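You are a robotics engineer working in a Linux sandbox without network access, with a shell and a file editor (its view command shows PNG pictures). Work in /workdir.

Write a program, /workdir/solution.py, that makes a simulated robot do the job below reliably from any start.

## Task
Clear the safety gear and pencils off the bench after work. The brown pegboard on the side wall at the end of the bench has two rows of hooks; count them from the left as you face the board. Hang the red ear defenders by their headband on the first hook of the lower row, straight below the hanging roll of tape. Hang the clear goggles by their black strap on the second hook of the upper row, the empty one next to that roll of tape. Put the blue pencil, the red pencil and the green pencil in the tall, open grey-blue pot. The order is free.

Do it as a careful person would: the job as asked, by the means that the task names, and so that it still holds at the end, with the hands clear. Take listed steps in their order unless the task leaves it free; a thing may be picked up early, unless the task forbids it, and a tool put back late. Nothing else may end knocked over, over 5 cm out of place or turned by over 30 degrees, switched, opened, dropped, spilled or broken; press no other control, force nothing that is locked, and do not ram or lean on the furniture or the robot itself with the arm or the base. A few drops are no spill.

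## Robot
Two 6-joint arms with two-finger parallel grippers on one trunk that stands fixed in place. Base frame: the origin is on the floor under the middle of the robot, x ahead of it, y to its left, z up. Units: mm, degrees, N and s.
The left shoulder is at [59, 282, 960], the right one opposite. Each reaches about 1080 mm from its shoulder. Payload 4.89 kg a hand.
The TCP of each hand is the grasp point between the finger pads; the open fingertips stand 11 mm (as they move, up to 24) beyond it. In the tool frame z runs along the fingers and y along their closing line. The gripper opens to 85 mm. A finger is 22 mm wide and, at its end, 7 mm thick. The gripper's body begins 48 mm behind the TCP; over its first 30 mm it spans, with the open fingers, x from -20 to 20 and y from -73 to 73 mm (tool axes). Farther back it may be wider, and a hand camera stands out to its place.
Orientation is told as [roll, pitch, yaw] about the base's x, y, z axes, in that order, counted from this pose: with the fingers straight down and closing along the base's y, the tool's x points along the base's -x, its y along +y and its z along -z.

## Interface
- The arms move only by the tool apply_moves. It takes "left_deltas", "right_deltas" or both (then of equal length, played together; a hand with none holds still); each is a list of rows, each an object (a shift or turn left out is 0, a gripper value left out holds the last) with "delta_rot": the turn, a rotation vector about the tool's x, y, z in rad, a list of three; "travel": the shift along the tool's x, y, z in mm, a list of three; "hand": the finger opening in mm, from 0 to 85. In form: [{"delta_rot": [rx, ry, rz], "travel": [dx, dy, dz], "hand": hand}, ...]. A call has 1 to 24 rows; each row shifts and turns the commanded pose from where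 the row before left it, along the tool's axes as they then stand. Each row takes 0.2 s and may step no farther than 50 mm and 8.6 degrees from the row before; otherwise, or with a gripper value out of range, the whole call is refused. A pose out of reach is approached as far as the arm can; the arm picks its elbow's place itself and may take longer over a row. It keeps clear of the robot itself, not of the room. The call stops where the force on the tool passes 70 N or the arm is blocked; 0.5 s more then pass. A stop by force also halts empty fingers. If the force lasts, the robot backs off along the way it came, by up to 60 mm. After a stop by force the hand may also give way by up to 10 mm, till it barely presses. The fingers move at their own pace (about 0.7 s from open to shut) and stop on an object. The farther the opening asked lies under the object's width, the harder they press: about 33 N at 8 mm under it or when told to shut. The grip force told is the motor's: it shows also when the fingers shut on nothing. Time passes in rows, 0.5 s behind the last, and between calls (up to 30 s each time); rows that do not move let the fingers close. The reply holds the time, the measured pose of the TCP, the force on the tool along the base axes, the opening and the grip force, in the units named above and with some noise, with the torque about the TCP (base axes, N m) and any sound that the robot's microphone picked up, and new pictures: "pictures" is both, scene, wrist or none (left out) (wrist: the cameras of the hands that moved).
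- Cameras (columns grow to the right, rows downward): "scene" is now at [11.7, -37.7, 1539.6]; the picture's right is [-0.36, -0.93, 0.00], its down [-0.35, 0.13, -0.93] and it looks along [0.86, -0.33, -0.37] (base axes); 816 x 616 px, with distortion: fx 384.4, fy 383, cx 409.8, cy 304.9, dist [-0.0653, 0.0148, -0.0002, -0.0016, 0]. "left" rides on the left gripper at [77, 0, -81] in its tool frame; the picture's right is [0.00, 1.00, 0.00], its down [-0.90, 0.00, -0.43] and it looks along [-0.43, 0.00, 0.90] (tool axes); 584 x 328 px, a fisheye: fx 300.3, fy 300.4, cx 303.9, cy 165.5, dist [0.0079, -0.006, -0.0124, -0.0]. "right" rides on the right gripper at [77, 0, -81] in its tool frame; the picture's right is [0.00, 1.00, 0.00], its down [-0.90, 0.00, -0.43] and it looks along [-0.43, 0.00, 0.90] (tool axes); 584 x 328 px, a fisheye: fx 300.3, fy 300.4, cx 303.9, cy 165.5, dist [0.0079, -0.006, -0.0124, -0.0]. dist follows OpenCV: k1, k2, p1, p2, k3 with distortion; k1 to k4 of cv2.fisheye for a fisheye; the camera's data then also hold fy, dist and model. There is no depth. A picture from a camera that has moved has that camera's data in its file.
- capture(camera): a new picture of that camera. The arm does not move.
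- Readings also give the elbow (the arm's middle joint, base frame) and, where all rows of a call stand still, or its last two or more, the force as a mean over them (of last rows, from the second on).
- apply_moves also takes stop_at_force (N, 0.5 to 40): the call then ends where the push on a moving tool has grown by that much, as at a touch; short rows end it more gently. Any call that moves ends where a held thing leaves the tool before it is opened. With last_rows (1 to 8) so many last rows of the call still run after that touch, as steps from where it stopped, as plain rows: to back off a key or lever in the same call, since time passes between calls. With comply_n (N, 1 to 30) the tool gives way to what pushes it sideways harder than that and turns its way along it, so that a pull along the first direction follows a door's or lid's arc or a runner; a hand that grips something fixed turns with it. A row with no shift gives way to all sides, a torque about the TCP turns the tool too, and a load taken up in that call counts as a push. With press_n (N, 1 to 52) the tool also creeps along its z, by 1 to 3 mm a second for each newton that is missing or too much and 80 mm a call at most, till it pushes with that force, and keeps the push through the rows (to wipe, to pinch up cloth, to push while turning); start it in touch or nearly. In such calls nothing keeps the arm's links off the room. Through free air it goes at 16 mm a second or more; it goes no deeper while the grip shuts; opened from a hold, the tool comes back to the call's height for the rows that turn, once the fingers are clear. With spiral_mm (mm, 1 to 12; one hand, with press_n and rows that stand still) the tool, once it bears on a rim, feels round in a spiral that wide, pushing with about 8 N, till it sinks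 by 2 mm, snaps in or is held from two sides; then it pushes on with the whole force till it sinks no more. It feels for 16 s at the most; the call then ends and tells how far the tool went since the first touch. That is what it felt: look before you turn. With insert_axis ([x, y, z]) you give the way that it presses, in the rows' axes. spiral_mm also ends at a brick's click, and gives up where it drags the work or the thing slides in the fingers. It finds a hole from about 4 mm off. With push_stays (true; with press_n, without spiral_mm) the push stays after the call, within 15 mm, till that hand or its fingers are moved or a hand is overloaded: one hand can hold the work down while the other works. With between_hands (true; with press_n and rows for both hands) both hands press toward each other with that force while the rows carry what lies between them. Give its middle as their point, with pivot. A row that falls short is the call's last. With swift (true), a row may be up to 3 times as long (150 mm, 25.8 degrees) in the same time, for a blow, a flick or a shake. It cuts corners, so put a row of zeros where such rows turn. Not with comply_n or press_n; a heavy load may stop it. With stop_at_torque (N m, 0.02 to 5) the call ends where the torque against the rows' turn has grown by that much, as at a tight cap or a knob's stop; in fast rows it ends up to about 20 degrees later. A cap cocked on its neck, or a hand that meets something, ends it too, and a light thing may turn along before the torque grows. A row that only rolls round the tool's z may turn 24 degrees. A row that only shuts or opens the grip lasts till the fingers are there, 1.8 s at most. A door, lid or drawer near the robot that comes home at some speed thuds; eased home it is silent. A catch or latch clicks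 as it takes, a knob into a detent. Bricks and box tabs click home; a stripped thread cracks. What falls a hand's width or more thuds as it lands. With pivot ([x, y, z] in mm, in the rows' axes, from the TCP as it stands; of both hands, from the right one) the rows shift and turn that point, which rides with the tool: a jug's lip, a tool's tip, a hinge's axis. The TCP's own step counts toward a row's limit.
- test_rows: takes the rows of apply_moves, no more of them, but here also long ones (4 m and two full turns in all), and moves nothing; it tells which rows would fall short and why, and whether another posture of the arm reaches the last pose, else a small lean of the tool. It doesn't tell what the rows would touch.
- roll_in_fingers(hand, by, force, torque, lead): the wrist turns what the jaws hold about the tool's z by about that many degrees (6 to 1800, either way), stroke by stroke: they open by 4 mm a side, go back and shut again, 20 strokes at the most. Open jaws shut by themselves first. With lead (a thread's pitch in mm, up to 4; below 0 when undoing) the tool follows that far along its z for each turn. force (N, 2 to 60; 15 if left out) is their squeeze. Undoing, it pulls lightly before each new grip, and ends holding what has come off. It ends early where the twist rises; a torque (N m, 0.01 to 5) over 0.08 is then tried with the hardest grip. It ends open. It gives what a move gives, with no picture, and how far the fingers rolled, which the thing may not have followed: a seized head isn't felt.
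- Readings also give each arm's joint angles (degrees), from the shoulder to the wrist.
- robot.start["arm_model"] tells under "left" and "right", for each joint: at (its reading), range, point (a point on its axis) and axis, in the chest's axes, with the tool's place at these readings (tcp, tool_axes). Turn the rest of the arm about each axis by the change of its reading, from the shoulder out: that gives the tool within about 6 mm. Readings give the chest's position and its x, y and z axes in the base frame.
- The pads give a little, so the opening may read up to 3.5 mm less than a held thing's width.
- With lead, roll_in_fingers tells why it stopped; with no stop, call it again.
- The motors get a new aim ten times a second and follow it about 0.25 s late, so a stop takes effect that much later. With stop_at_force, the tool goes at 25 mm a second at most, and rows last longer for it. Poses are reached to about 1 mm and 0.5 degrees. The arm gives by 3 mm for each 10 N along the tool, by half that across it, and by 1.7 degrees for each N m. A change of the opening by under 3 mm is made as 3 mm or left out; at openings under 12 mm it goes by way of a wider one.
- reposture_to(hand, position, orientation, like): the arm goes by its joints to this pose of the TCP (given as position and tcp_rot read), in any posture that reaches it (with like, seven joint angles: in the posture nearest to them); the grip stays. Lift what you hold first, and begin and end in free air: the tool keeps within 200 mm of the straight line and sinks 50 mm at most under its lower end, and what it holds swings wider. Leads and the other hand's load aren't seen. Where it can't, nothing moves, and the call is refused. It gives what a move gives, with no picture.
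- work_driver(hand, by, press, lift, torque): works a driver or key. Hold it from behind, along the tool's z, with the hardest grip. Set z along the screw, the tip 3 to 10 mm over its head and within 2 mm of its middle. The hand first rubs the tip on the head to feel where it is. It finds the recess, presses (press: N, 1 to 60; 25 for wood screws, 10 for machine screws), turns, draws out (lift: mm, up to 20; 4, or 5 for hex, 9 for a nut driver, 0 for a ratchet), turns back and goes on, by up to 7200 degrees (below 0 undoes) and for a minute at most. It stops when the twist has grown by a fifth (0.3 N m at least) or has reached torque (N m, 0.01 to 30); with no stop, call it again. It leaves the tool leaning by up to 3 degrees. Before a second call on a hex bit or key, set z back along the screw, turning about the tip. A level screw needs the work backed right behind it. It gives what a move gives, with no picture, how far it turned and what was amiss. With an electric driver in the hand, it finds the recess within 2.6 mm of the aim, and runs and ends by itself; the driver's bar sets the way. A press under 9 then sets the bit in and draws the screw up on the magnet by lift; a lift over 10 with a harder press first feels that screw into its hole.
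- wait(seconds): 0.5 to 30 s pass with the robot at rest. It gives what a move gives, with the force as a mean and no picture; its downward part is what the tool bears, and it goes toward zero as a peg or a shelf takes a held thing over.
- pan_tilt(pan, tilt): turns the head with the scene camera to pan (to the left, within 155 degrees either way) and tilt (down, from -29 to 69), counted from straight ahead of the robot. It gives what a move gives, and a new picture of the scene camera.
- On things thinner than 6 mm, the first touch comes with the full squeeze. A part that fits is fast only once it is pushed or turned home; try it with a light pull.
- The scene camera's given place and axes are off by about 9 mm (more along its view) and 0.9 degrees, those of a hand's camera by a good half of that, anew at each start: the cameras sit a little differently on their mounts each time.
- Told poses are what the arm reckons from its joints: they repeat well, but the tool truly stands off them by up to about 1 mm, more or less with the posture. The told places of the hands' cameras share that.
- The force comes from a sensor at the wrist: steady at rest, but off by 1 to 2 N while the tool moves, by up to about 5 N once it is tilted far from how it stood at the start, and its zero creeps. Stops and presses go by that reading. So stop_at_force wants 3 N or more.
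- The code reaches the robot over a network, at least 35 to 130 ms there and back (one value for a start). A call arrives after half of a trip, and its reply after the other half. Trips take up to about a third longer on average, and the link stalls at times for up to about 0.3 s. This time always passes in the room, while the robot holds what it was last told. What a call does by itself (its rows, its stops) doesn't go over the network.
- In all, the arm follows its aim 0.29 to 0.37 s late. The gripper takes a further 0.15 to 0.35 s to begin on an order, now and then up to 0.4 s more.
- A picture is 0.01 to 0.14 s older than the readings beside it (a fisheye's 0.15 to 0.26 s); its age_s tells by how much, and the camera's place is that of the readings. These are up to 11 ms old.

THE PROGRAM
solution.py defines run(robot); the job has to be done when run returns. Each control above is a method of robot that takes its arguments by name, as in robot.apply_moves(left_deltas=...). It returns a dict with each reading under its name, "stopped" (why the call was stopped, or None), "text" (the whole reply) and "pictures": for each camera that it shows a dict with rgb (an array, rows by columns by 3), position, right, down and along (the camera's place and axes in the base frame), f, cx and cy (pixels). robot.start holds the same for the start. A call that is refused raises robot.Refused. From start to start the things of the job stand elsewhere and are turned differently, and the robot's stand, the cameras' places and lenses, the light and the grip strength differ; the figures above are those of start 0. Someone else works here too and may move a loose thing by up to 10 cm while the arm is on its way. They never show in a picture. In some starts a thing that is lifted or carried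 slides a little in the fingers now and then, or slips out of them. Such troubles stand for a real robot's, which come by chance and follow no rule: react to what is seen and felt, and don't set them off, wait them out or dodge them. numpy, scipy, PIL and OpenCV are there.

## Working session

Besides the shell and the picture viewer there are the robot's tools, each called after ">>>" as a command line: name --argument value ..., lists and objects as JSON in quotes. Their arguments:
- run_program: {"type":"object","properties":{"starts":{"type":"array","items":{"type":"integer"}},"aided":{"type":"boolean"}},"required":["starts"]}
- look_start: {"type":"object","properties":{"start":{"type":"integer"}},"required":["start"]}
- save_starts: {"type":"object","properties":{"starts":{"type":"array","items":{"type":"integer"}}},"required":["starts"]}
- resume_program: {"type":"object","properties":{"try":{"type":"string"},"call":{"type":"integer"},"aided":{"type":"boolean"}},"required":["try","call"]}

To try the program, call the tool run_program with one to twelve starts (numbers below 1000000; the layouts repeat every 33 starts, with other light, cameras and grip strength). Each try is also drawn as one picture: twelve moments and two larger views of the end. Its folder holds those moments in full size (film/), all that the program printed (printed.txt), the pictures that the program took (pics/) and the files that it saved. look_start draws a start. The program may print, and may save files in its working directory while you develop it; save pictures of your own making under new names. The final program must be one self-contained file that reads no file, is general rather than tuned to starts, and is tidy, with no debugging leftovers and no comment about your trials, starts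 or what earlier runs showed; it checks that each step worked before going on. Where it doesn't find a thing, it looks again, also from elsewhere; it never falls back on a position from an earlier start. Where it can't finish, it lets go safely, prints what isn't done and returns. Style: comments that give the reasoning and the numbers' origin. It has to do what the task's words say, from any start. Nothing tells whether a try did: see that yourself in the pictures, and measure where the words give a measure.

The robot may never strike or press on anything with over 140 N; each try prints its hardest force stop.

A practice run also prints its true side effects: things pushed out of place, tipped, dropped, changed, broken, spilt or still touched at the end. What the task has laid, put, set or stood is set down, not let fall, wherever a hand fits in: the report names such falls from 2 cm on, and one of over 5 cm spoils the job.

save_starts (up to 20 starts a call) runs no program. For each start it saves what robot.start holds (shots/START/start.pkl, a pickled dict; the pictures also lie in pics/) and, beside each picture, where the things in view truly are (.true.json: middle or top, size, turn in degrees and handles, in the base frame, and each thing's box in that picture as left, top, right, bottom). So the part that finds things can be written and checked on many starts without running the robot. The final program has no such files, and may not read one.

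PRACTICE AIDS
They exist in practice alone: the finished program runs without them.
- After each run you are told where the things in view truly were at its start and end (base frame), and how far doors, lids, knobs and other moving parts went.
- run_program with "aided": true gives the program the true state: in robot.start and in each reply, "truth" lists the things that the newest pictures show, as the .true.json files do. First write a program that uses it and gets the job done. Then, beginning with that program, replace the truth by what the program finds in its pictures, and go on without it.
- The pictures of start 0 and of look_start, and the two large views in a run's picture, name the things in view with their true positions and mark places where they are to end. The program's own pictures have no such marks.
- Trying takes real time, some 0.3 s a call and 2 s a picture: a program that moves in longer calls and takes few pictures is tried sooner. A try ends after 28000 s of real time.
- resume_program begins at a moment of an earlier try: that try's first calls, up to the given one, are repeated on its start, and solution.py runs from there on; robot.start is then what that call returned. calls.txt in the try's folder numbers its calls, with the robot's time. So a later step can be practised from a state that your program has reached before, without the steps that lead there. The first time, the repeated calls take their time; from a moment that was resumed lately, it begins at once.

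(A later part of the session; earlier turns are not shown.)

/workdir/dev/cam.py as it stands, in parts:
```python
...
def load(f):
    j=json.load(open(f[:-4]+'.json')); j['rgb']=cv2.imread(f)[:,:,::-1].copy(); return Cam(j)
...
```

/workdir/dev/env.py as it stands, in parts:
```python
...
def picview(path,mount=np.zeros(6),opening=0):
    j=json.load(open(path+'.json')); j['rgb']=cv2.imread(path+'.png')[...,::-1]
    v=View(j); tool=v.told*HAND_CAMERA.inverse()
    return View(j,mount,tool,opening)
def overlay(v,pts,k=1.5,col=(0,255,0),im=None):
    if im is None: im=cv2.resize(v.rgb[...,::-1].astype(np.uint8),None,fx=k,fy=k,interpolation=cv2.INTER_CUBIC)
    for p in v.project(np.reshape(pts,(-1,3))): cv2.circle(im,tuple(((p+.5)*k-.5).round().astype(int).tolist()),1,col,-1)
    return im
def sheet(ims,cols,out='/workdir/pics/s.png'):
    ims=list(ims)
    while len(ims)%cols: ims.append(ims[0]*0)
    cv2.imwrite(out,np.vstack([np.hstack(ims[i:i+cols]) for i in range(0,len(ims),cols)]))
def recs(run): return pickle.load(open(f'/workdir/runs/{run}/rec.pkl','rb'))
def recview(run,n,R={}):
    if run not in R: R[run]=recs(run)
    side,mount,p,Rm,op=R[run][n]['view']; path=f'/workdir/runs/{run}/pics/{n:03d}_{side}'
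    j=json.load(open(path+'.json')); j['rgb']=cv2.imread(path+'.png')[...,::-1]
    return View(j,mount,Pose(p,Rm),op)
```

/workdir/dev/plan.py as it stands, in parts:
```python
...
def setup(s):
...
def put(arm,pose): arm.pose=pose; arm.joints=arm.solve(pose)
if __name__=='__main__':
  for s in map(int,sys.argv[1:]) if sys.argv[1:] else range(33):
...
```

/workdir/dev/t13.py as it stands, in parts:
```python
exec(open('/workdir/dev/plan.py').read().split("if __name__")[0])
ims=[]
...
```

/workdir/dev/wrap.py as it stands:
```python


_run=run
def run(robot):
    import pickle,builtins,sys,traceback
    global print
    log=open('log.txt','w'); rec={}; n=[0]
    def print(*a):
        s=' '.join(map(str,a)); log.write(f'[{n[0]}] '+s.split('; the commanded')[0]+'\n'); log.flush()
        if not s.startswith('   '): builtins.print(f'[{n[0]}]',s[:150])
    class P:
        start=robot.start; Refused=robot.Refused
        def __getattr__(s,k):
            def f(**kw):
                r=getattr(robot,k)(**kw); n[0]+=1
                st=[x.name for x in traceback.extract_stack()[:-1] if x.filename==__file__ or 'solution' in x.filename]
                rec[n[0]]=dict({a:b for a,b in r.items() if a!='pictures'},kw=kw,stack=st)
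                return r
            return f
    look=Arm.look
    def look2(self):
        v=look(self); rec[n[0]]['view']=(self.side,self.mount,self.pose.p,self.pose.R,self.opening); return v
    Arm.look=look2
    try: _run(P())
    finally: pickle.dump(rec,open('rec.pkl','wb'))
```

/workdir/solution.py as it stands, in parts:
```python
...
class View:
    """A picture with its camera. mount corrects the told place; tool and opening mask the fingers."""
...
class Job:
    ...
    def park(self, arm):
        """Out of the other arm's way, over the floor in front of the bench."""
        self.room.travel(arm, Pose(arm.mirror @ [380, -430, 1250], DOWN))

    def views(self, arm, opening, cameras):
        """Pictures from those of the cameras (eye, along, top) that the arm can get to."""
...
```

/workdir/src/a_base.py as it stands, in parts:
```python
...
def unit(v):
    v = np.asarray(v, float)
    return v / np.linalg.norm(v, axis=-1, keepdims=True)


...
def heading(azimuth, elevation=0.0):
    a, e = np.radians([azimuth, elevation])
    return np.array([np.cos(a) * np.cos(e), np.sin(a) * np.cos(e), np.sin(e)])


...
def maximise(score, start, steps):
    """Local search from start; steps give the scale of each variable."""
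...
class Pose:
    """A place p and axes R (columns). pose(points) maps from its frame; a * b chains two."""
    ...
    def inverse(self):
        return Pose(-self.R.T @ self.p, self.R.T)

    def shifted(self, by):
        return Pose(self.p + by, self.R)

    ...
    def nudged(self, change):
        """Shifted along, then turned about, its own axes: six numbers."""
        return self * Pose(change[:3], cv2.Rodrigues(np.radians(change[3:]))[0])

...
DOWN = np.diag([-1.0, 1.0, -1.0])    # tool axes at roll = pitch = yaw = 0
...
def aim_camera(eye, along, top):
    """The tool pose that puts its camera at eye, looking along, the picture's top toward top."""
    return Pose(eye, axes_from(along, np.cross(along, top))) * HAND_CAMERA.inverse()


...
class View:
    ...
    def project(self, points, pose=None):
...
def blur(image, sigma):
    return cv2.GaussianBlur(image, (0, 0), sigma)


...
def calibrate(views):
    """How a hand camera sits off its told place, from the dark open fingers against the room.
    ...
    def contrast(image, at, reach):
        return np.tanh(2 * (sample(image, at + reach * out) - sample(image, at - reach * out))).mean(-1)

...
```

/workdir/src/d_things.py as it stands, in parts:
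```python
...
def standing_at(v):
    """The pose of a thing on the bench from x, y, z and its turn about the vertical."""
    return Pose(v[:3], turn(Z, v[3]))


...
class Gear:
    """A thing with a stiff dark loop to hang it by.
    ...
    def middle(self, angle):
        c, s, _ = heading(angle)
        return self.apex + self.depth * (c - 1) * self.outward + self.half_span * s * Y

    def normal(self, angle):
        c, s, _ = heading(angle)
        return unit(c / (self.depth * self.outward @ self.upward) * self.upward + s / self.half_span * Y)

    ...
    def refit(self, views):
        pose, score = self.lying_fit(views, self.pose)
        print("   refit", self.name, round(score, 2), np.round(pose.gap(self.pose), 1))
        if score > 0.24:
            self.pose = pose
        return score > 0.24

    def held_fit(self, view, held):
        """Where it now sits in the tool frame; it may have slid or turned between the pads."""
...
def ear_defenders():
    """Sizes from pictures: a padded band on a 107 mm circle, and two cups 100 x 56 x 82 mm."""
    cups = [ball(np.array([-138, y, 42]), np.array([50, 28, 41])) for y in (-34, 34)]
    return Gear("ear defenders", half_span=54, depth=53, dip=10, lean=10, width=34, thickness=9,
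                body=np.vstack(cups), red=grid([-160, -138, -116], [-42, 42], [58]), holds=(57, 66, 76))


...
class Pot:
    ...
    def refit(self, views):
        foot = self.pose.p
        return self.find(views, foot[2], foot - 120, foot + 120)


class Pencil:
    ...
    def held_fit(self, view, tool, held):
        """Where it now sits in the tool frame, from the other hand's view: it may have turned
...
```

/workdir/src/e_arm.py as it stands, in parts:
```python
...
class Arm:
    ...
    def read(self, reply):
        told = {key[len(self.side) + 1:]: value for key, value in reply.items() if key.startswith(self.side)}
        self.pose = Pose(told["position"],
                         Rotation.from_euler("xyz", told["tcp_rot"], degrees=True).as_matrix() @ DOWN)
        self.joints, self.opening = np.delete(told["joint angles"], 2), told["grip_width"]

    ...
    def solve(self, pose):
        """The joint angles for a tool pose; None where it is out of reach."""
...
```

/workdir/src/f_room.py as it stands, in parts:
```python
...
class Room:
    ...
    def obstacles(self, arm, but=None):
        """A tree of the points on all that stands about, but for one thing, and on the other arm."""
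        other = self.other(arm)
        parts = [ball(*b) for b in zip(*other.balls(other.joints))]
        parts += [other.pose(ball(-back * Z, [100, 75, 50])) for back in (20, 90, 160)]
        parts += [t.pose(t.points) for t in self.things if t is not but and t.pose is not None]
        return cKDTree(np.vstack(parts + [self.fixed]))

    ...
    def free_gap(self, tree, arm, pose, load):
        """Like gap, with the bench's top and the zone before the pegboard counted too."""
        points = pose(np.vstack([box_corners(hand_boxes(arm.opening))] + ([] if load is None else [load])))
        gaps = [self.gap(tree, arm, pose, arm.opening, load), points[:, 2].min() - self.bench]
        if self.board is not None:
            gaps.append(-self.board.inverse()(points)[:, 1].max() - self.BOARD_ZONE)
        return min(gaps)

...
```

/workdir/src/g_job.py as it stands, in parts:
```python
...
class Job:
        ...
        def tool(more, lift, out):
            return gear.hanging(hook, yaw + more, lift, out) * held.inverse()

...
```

View /workdir/pics/s.png

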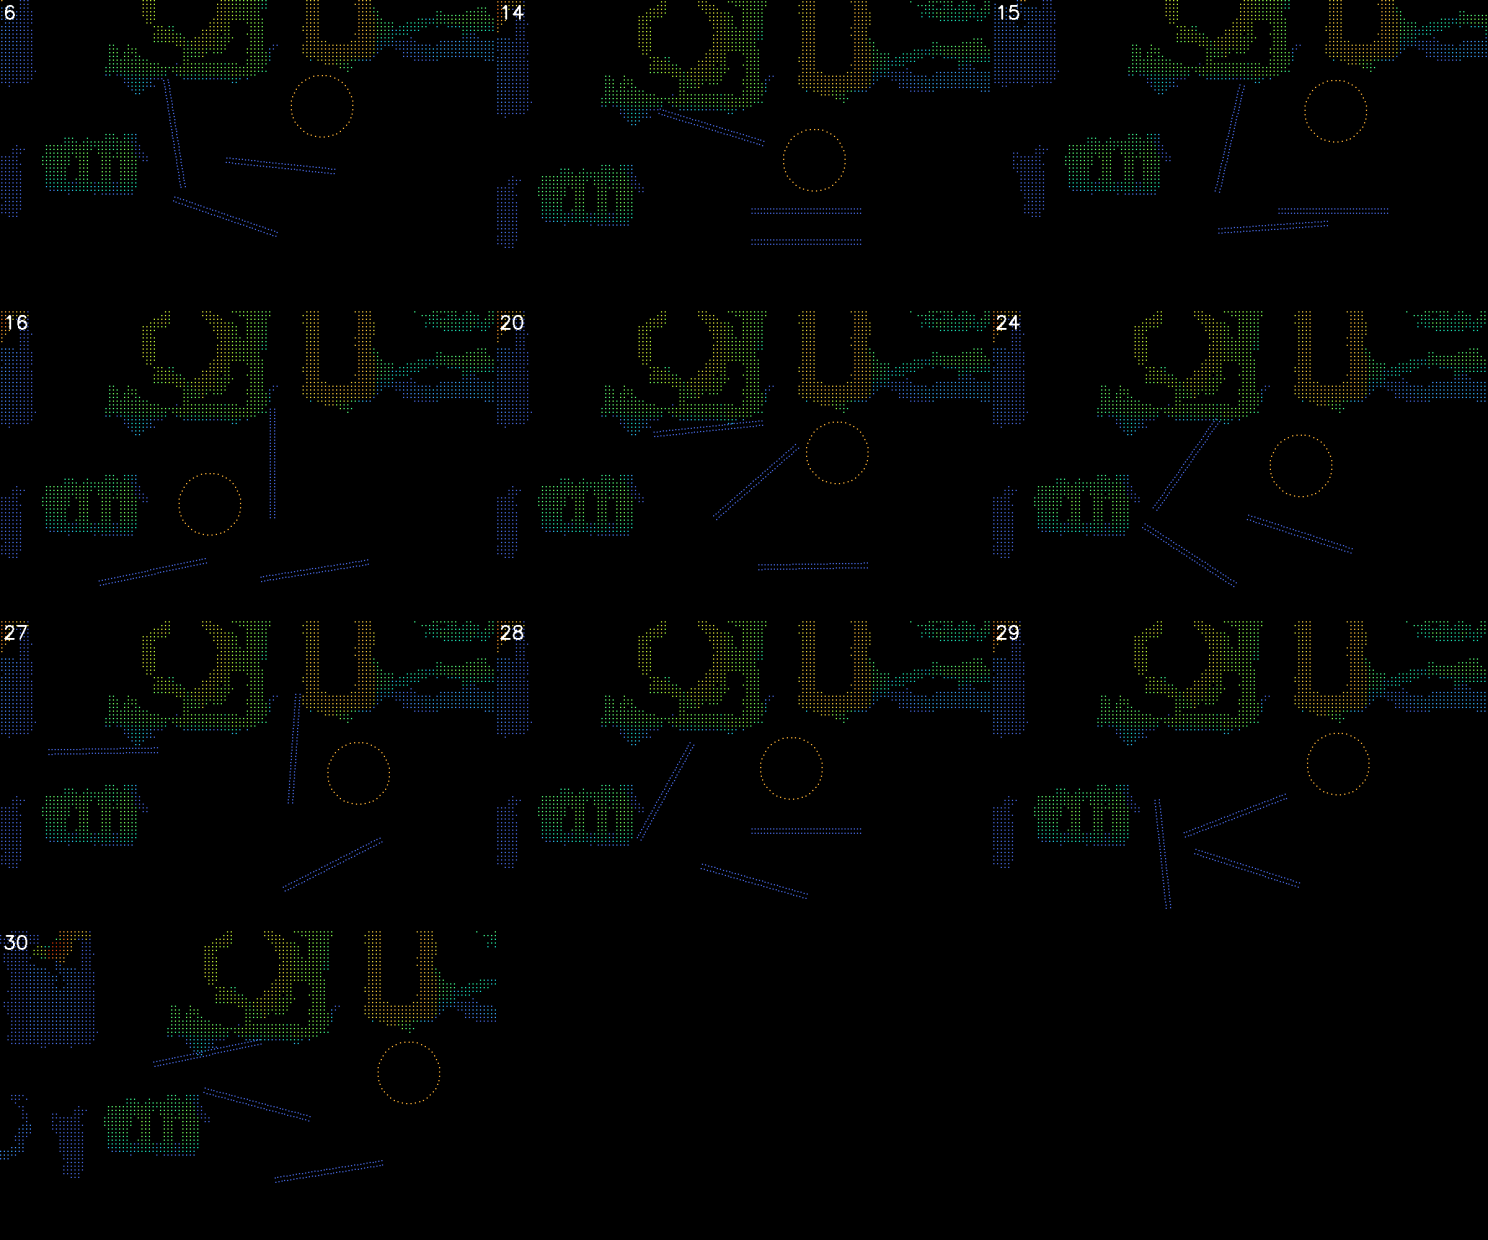

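```bash
cd /workdir && cat > dev/t14.py <<'EOF'
exec(open('/workdir/dev/plan.py').read().split("if __name__")[0])
for s in (0,1,11,30):
    J=setup(s)
    for a in J.arms: put(a,Pose(a.mirror@[380,-430,1250],DOWN)); a.opening=85
    tree=J.room.obstacles(J.right)
    for g,h in J.hooks.items():
        print(s,g.name)
        for top,name in((-Z,'-Z'),(X,'+X'),(unit(X-Z),'XZ')):
          out=''
          for e in (0,14,28,40):
            out+=f'  e{e}:'
            for a in (0,10,20,30,40,50):
                P=aim_camera(h.pose(-40*Y)-250*heading(-90+a,e),heading(-90+a,e+6),top)
                q=J.right.solve(P); gp=J.room.free_gap(tree,J.right,P,None)
                out+='x' if q is None else '0' if gp<0 else '+'
          print('   ',name,out)
EOF
python dev/t14.py
cat > dev/t15.py <<'EOF'
exec(open('/workdir/dev/env.py').read())
d='/workdir/runs/012_start2/pics/'
M=calibrate([picview(d+n,opening=85) for n in('003_right','006_right')]); print(M)
g=ear_defenders(); g.pose=standing_at([700,-370,850,180])*Pose([88,0,0],np.eye(3))
ims=[]
for n in('074','076'):
    v=picview(d+n+'_right',M,30); ims.append(overlay(v,g.pose(g.sections),1.25,(0,0,255))); g.refit([v]); overlay(v,g.pose(g.sections),1.25,im=ims[-1])
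v=picview(d+'085_right',M,11); held0=v.tool.shifted(-90*Z).inverse()*g.pose; held=held0
for n in('085','091','093','158'):
    v=picview(d+n+'_right',M,11); ims.append(overlay(v,(v.tool*held0)(g.sections),1.25,(0,0,255))); held=g.held_fit(v,held); overlay(v,(v.tool*held)(g.sections),1.25,im=ims[-1])
    print((held0.inverse()*held).p.round(1),Rotation.from_matrix(held0.R.T@held.R).as_rotvec(degrees=True).round(1))
sheet(ims,2)
EOF
python dev/t15.py
```

```text
0 ear defenders
    -Z   e0:xx+++0  e14:xxx++0  e28:xx+++0  e40:xx+++0
    +X   e0:+++++0  e14:++++00  e28:++++00  e40:++0000
    XZ   e0:x+++00  e14:x+++00  e28:++++00  e40:++++00
0 goggles
    -Z   e0:xx++xx  e14:xx++xx  e28:xx++xx  e40:xx+++x
    +X   e0:++xxxx  e14:++xxxx  e28:+++xx0  e40:++0000
    XZ   e0:+++xxx  e14:+++xxx  e28:+++xxx  e40:+++xxx
1 ear defenders
    -Z   e0:xx+++0  e14:xx+++0  e28:xx+++0  e40:xx+++0
    +X   e0:+++++0  e14:++++00  e28:++++00  e40:++0000
    XZ   e0:x+++00  e14:x+++00  e28:++++00  e40:++++00
1 goggles
    -Z   e0:x++xxx  e14:xx+xxx  e28:xx+xxx  e40:x++xxx
    +X   e0:+xxxxx  e14:+xxxxx  e28:+xxxxx  e40:++xxxx
    XZ   e0:++xxxx  e14:++xxxx  e28:++xxxx  e40:++xxxx
11 ear defenders
    -Z   e0:xx+++0  e14:xx+++0  e28:xx+++0  e40:xx+++0
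    +X   e0:+++++0  e14:++++00  e28:++++00  e40:++0000
    XZ   e0:++++00  e14:++++00  e28:++++00  e40:++++00
11 goggles
    -Z   e0:xx+++0  e14:xx++xx  e28:xx+++x  e40:x++++0
    +X   e0:+++x+x  e14:+++x0x  e28:++++00  e40:++0000
    XZ   e0:++++x0  e14:+++xxx  e28:+++xx0  e40:++++00
30 ear defenders
    -Z   e0:x++++0  e14:xx+++0  e28:xx+++0  e40:x++++0
    +X   e0:+++++0  e14:++++00  e28:++++00  e40:++0000
    XZ   e0:++++00  e14:++++00  e28:++++00  e40:++++00
30 goggles
    -Z   e0:x++++0  e14:x+++xx  e28:x+++xx  e40:+++++0
    +X   e0:++xx+x  e14:++x+0x  e28:++++00  e40:++0000
    XZ   e0:+++x00  e14:++xxx0  e28:+++xx0  e40:++++00
[-1.79346313 -0.52906871  0.50227977  0.          0.          0.09205471]
   refit ear defenders 0.34 [1.9 0.1]
   refit ear defenders 0.29 [2.7 0.9]
   held ear defenders 0.44 [5.5 1.7]
[-1.4 -0.6 -5.3] [-0.   0.3 -1.7]
   held ear defenders 0.48 [4.3 5. ]
[-4.2 -0.9 -8.5] [ 0.5  5.2 -2.7]
   held ear defenders 0.52 [1.3 2.2]
[-4.3  0.2 -7.8] [ 1.3  7.2 -2.4]
   held ear defenders 0.35 [5.4 5.2]
[ -6.6   2.5 -12.2] [ 3.1 11.8 -1.1]
```

View /workdir/pics/s.png

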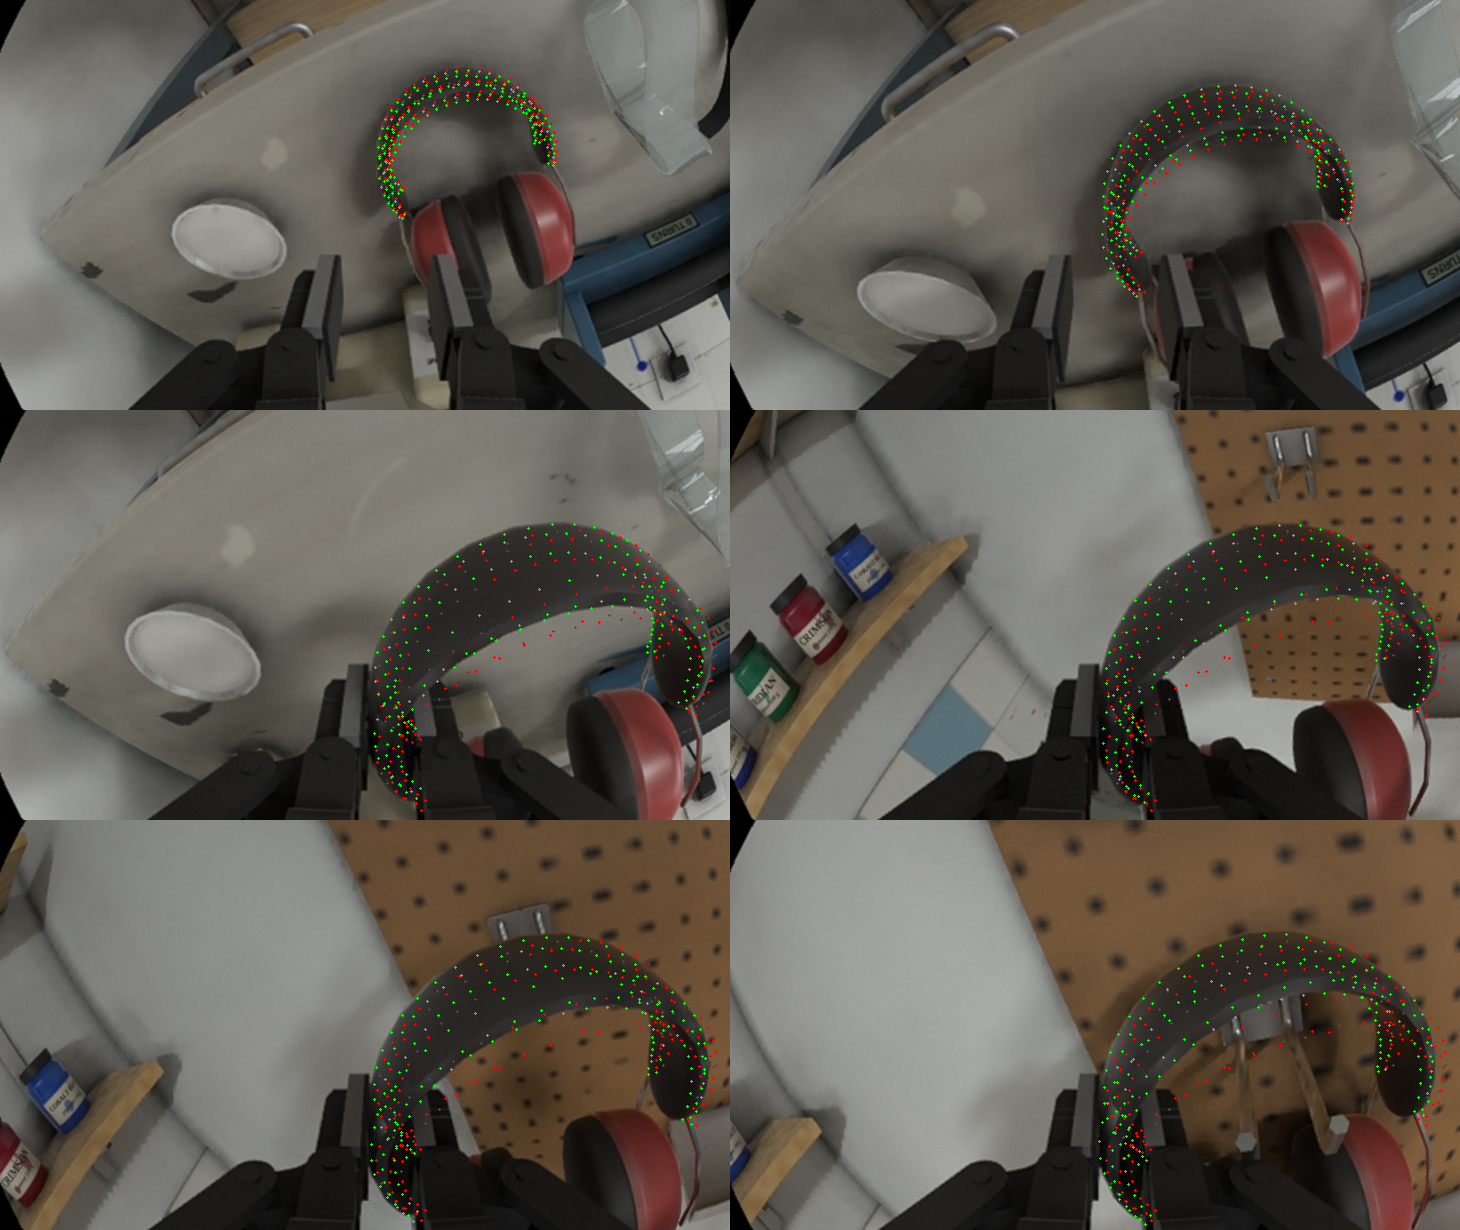

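```bash
cd /workdir && cat > dev/x4.py <<'EOF'

def run(robot):
    J=Job(robot); A=J.right; T=robot.start['truth']; get=lambda n:[t for t in T if n in t['name']]
    J.room.bench=850
    A.mount=calibrate(J.views(A,85,[(np.array(eye),heading(0,-85),-X) for eye in ([600,-240,1250],[560,-420,1250])]))
    J.park(J.left)
    for g,n,ap in zip(J.hooks,('ear','gogg'),(88,78)):
        t=get(n)[0]; g.pose=standing_at([*t['centre'][:2],850,t['yaw']+90])*Pose([ap,0,0],np.eye(3))
    for g in J.hooks:
        c=g.pose([-45,0,20]); cams=[]
        for a,e,d in((0,-88,230),(0,-65,220),(0,-45,220),(0,-28,240),(45,-35,240),(45,-60,220),(-45,-60,220),(-45,-35,240),(90,-65,230),(-90,-65,230)):
            cams.append((c-d*heading(a,e),heading(a,e+3),-heading(a)if e<-80 else -Z))
        print('   ',g.name,len(J.views(A,85,cams)))
EOF
cat src/*.py dev/x4.py dev/wrap.py > solution.py
python - <<'EOF'
p='/workdir/dev/env.py'; s=open(p).read()
s=s[:s.index('def recs(')]+'''_R={}
def recs(run):
    if run not in _R:
        R=pickle.load(open(f'/workdir/runs/{run}/rec.pkl','rb')); pics=sorted(p[:-4] for p in glob.glob(f'/workdir/runs/{run}/pics/*.png') if '/000_' not in p)
        pics.sort(key=lambda p:int(p.split('/')[-1].split('_')[0]))
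        for n,p in zip([n for n in R if 'view' in R[n]],pics): R[n]['pic']=p
        _R[run]=R
    return _R[run]
def looks(run,within=''): return [n for n,r in recs(run).items() if 'view' in r and within in ' '.join(r['stack'])]
def recview(run,n):
    r=recs(run)[n]; side,mount,p,Rm,op=r['view']; path=r['pic']; assert path.endswith(side)
    j=json.load(open(path+'.json')); j['rgb']=cv2.imread(path+'.png')[...,::-1]
    return View(j,mount,Pose(p,Rm),op)
def label(im,t): cv2.putText(im,str(t),(4,16),0,.55,(0,255,255),1); return im
'''
open(p,'w').write(s)
EOF
```

```text
(no output)
```

>>> run_program --starts '[3]' --aided true

```text
start 3: the program ran to its end; ended at 162 s after 59 calls; force stops 0; side effects: none; picture: runs/013_start3/film.png
truly, at the start (base frame, mm): ear defenders middle [700.0, -370.0, 891.0], turned 90.0 degrees; safety goggles middle [710.0, -180.0, 887.0], turned 90.0 degrees; top second tool board hook top [501.0, -778.0, 1656.0], turned -180.0 degrees; worn pencil middle [629.0, 166.0, 854.0], turned 87.0 degrees; blue brush pot middle [798.0, -27.0, 920.0], turned -169.0 degrees; worn pencil middle [686.0, 131.0, 854.0], turned 73.0 degrees; worn pencil middle [749.0, 160.0, 854.0], turned 86.0 degrees; porcelain mill jar middle [700.0, 404.0, 895.0], turned 90.0 degrees
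truly, at the end (base frame, mm): ear defenders middle [700.0, -370.0, 891.0], turned 90.0 degrees; bottom left tool board hook top [678.0, -778.0, 1453.0], turned -180.0 degrees; safety goggles middle [710.0, -180.0, 887.0], turned 90.0 degrees; top second tool board hook top [501.0, -778.0, 1656.0], turned -180.0 degrees; worn pencil middle [629.0, 166.0, 854.0], turned 87.0 degrees; blue brush pot middle [798.0, -27.0, 920.0], turned -169.0 degrees; worn pencil middle [686.0, 131.0, 854.0], turned 73.0 degrees; worn pencil middle [749.0, 160.0, 854.0], turned 86.0 degrees; front jar roller middle [932.0, -167.0, 915.0], turned to 0.0 degrees (shut 0.0, open 360.0); three roll mill gap dial middle [806.0, -438.0, 925.0], turned to 0.0 degrees (shut 0.0, open 60.0); pigment sample drawer middle [777.0, -39.0, 730.0], slid to 0.0 (shut 0.0, open 335.0); jar mill middle [968.0, -130.0, 915.0], turned -90.0 degrees; back jar roller middle [1004.0, -167.0, 915.0], turned to 0.0 degrees (shut 0.0, open 360.0); sieve shaker start button middle [840.0, 170.0, 905.0], slid to -0.0 (shut 0.0, open 4.0); catch dish middle [668.0, -570.0, 860.0], turned 90.0 degrees
truly, parts that move: three roll mill gap dial turns from 0 (shut) to 60 (open) degrees: 0 at the start, 0 to 0 on the way, 0 at the end; front jar roller turns from 0 (shut) to 360 (open) degrees: 0 at the start, 0 to 0 on the way, 0 at the end; feed roller of the mill turns from 0 (shut) to 360 (open) degrees: 0 at the start, 0 to 0 on the way, 0 at the end; back jar roller turns from 0 (shut) to 360 (open) degrees: 0 at the start, 0 to 0 on the way, 0 at the end; three roll mill run switch turns from -7 (shut) to 7 (open) degrees: -7 at the start, -7 to -7 on the way, -7 at the end; roller guard turns from 0 (shut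) to 95 (open) degrees: -0 at the start, -0 to -0 on the way, -0 at the end; middle roller of the mill turns from 0 (shut) to 360 (open) degrees: -0 at the start, -0 to -0 on the way, -0 at the end; milling tool drawer slides from 0 (shut) to 335 (open) mm: 0 at the start, 0 to 0 on the way, 0 at the end
```

```bash
cd /workdir && cat runs/013_start3/log.txt; cat > dev/t16.py <<'EOF'
exec(open('/workdir/dev/env.py').read())
run='013_start3'; L=looks(run)[2:]; V=[recview(run,n) for n in L]
g=ear_defenders(); g.pose=standing_at([700,-370,850,180])*Pose([88,0,0],np.eye(3))
VE=[v for v in V if np.linalg.norm(v.project(g.pose([-45,0,20]))-[304,165])<40]; print(len(VE))
ims=[]
for v in VE[:9]:
    im=overlay(v,g.pose(g.sections[::2]),2,(0,255,0)); ims.append(im[60:600,330:880])
sheet(ims,3)
EOF
python dev/t16.py
```

```text
[32]     ear defenders 10
[59]     goggles 10
10
```

View /workdir/pics/s.png

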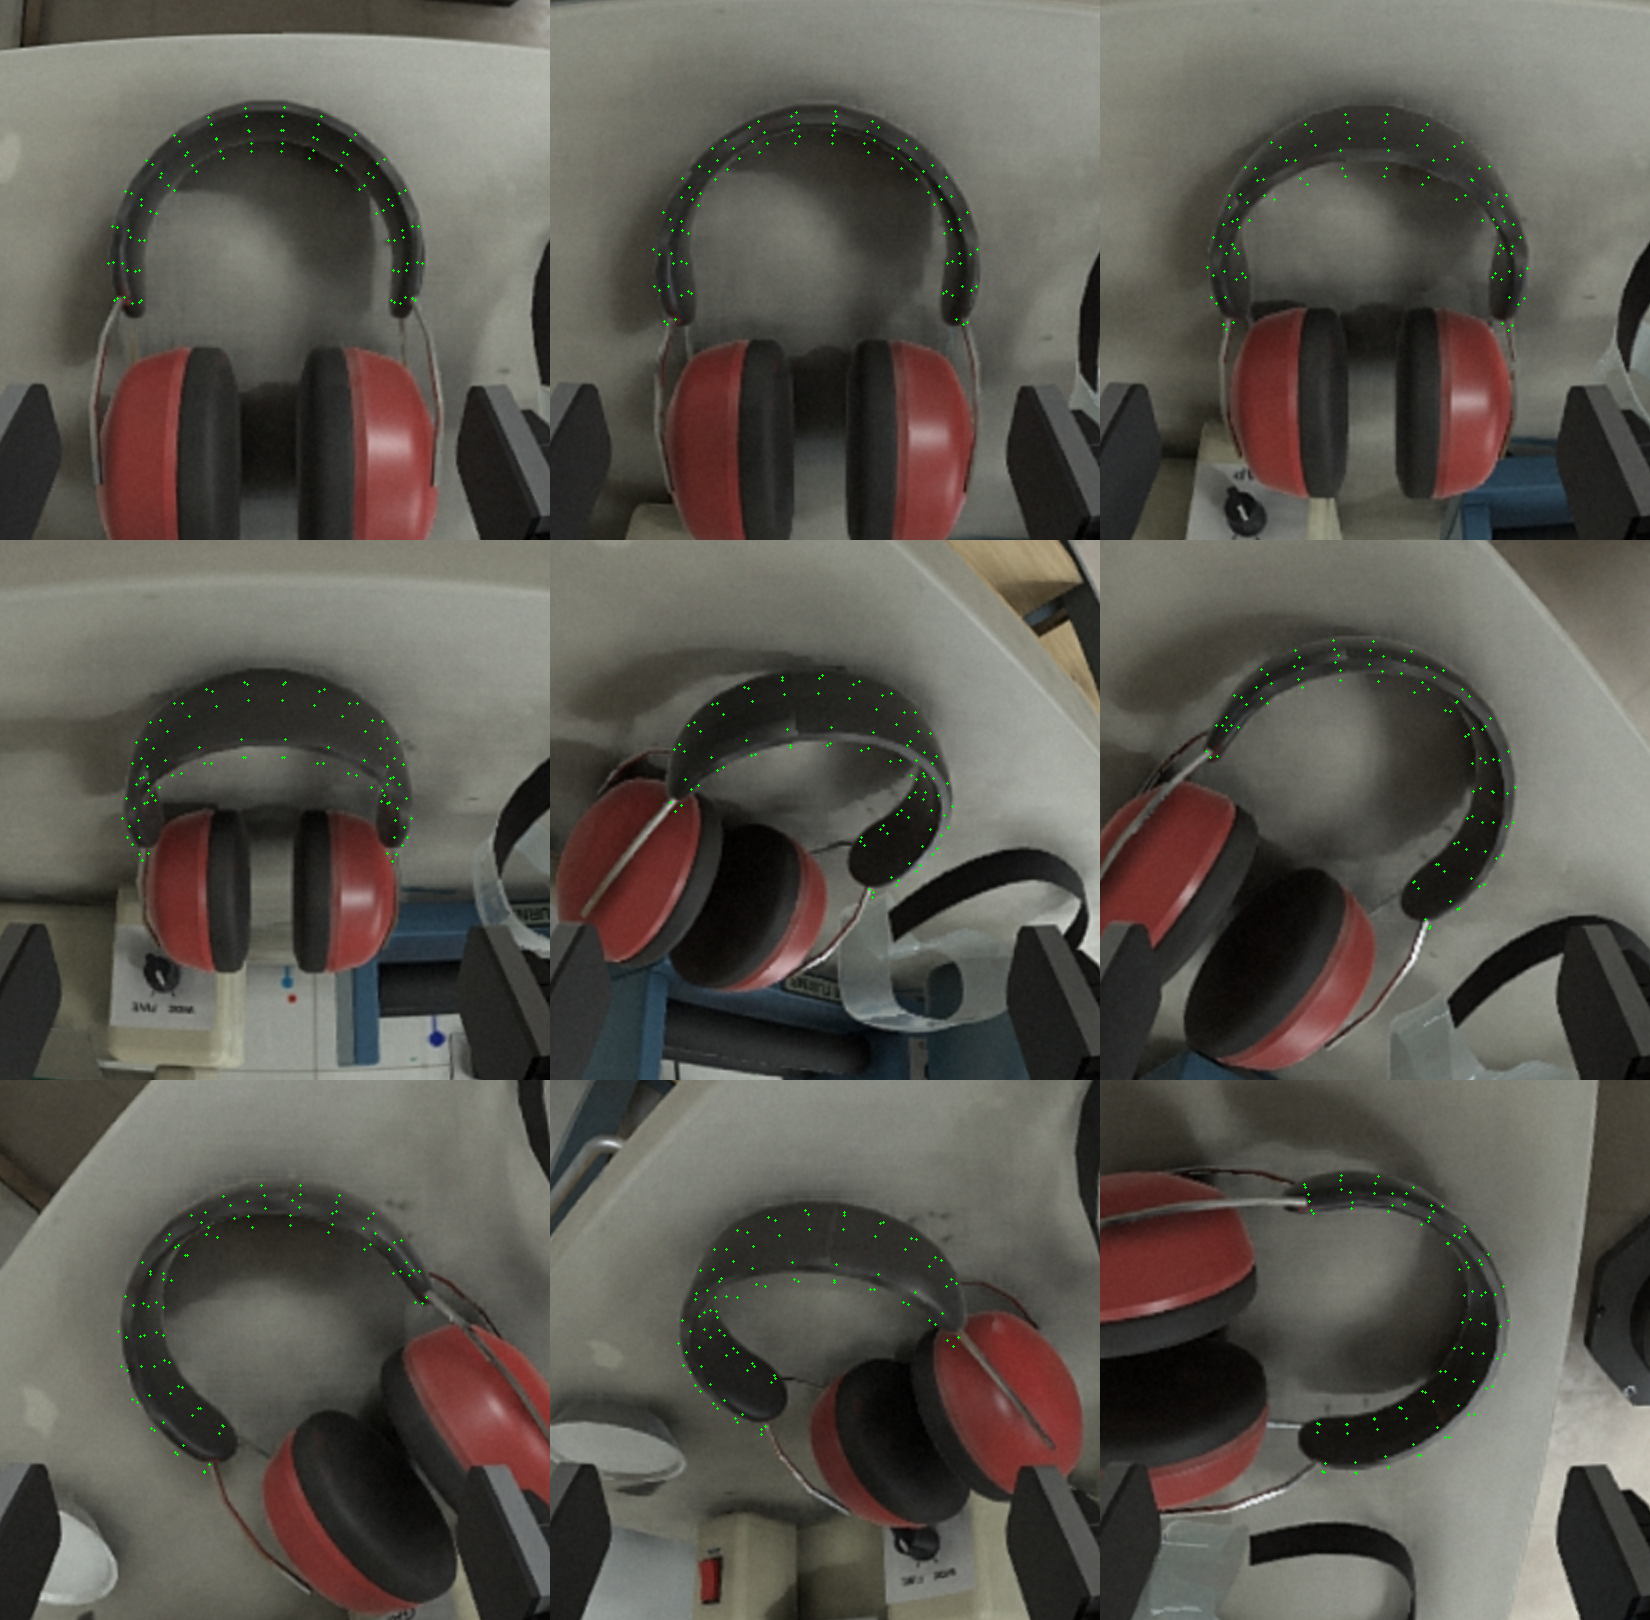

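```bash
cd /workdir && cat > dev/t17.py <<'EOF'
exec(open('/workdir/dev/env.py').read())
run='013_start3'; L=looks(run)[2:]; V=[recview(run,n) for n in L]
def make(p,arc):
    hs,dep,dip,lean,w,th,az,tt,tw,rnd=p
    g=Gear('x',hs,dep,dip,lean,w,th,np.zeros((1,3)),[],[]); g.apex=az*Z
    angles=np.linspace(-arc,arc,31); g.line=np.array([g.middle(a) for a in angles]); g.normals=np.array([g.normal(a) for a in angles])
    u=(angles/100)**2; thick=g.normals*(th*(1-tt*u))[:,None]; wide=(w*(1-tw*u))[:,None]*g.across
    o=np.array([(1,rnd),(0,1),(-1,rnd),(-1,-rnd),(0,-1),(1,-rnd)])/2
    g.sections=g.line[:,None]+o[:,:1]*thick[:,None]+o[:,1:]*wide[:,None]
    return g
ims=[]
for name,VV,p0,c,arc,st in(('ear',V[:10],[54,53,10,10,33,9,15,.5,.1,.8],(700-88,-370),98,[1,1,2,2,1.5,1,1.5,.1,.06,.05]),('gog',V[10:],[80,60.5,21,0,20,2,10,0,0,.8],(710-78,-180),100,[1,1,2,2,1,.5,1,0,0,0])):
    v=np.r_[p0,c,180,0,0,0]; steps=np.r_[st,1.5,1.5,1,.3,.3,1.5]
    base=[x.pose for x in VV]
    for sigma,reach in((2,3),(1.2,2),(.7,1.3),(.7,1.3)):
        sh=[blur(x.shade,sigma) for x in VV]
        def sc(v):
            for x,b in zip(VV,base): x.pose=b.nudged([-v[14]*130*np.pi/180,v[13]*130*np.pi/180,v[15],v[13],v[14],0])
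            return make(v[:10],arc).contrast(VV,sh,standing_at([v[10],v[11],850,v[12]]),reach)-.004*((v[13:]/[.5,.5,2])**2).sum()
        v,s=maximise(sc,v,steps*sigma/1.5); print(name,round(s,3),v.round(2))
    sc(v); g=make(v[:10],arc); P=standing_at([v[10],v[11],850,v[12]])
    ims+=[overlay(x,P(g.sections[::2]),2,(0,255,0))[30:480,330:880] for x in (VV[0],VV[3],VV[5])]
sheet(ims,3)
EOF
python dev/t17.py
```

```text
ear 0.56 [ 5.3570e+01  5.2500e+01  1.3090e+01  1.3080e+01  3.4790e+01  1.2210e+01
  1.2070e+01  7.3000e-01 -1.0000e-01  6.9000e-01  6.1354e+02 -3.7026e+02
  1.8052e+02 -1.8000e-01  4.0000e-02 -1.2000e-01]
ear 0.498 [ 5.3350e+01  5.3500e+01  1.1900e+01  1.4430e+01  3.4840e+01  1.0560e+01
  1.3160e+01  6.2000e-01 -6.0000e-02  7.4000e-01  6.1311e+02 -3.7055e+02
  1.8119e+02 -4.0000e-01  9.0000e-02  6.6000e-01]
ear 0.422 [ 5.3390e+01  5.4120e+01  1.1640e+01  1.4540e+01  3.4040e+01  9.2600e+00
  1.3890e+01  4.7000e-01 -1.0000e-02  8.2000e-01  6.1235e+02 -3.7041e+02
  1.8139e+02 -5.4000e-01  1.4000e-01  2.2000e-01]
ear 0.423 [ 5.3400e+01  5.4240e+01  1.1580e+01  1.4630e+01  3.4030e+01  9.2900e+00
  1.3830e+01  4.8000e-01 -1.0000e-02  8.2000e-01  6.1238e+02 -3.7045e+02
  1.8139e+02 -5.2000e-01  1.3000e-01  3.3000e-01]
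gog 0.784 [ 8.0760e+01  5.9900e+01  1.9740e+01 -9.3000e-01  2.0350e+01  3.3400e+00
  7.1400e+00  0.0000e+00  0.0000e+00  8.0000e-01  6.3105e+02 -1.7784e+02
  1.7832e+02 -5.1000e-01  1.9000e-01  3.5000e-01]
gog 0.785 [ 8.0710e+01  6.0600e+01  2.0080e+01 -1.0500e+00  2.0810e+01  2.3000e+00
  7.3300e+00  0.0000e+00  0.0000e+00  8.0000e-01  6.3088e+02 -1.7787e+02
  1.7837e+02 -7.7000e-01  1.9000e-01  1.8000e-01]
gog 0.731 [ 8.0640e+01  6.0460e+01  2.0330e+01 -3.5000e-01  2.1110e+01  1.8100e+00
  7.4700e+00  0.0000e+00  0.0000e+00  8.0000e-01  6.3087e+02 -1.7743e+02
  1.7811e+02 -8.8000e-01  1.8000e-01  1.7000e-01]
gog 0.732 [ 8.0650e+01  6.0410e+01  2.0330e+01 -3.7000e-01  2.1060e+01  1.8200e+00
  7.4800e+00  0.0000e+00  0.0000e+00  8.0000e-01  6.3088e+02 -1.7743e+02
  1.7811e+02 -8.8000e-01  1.8000e-01  1.7000e-01]
```

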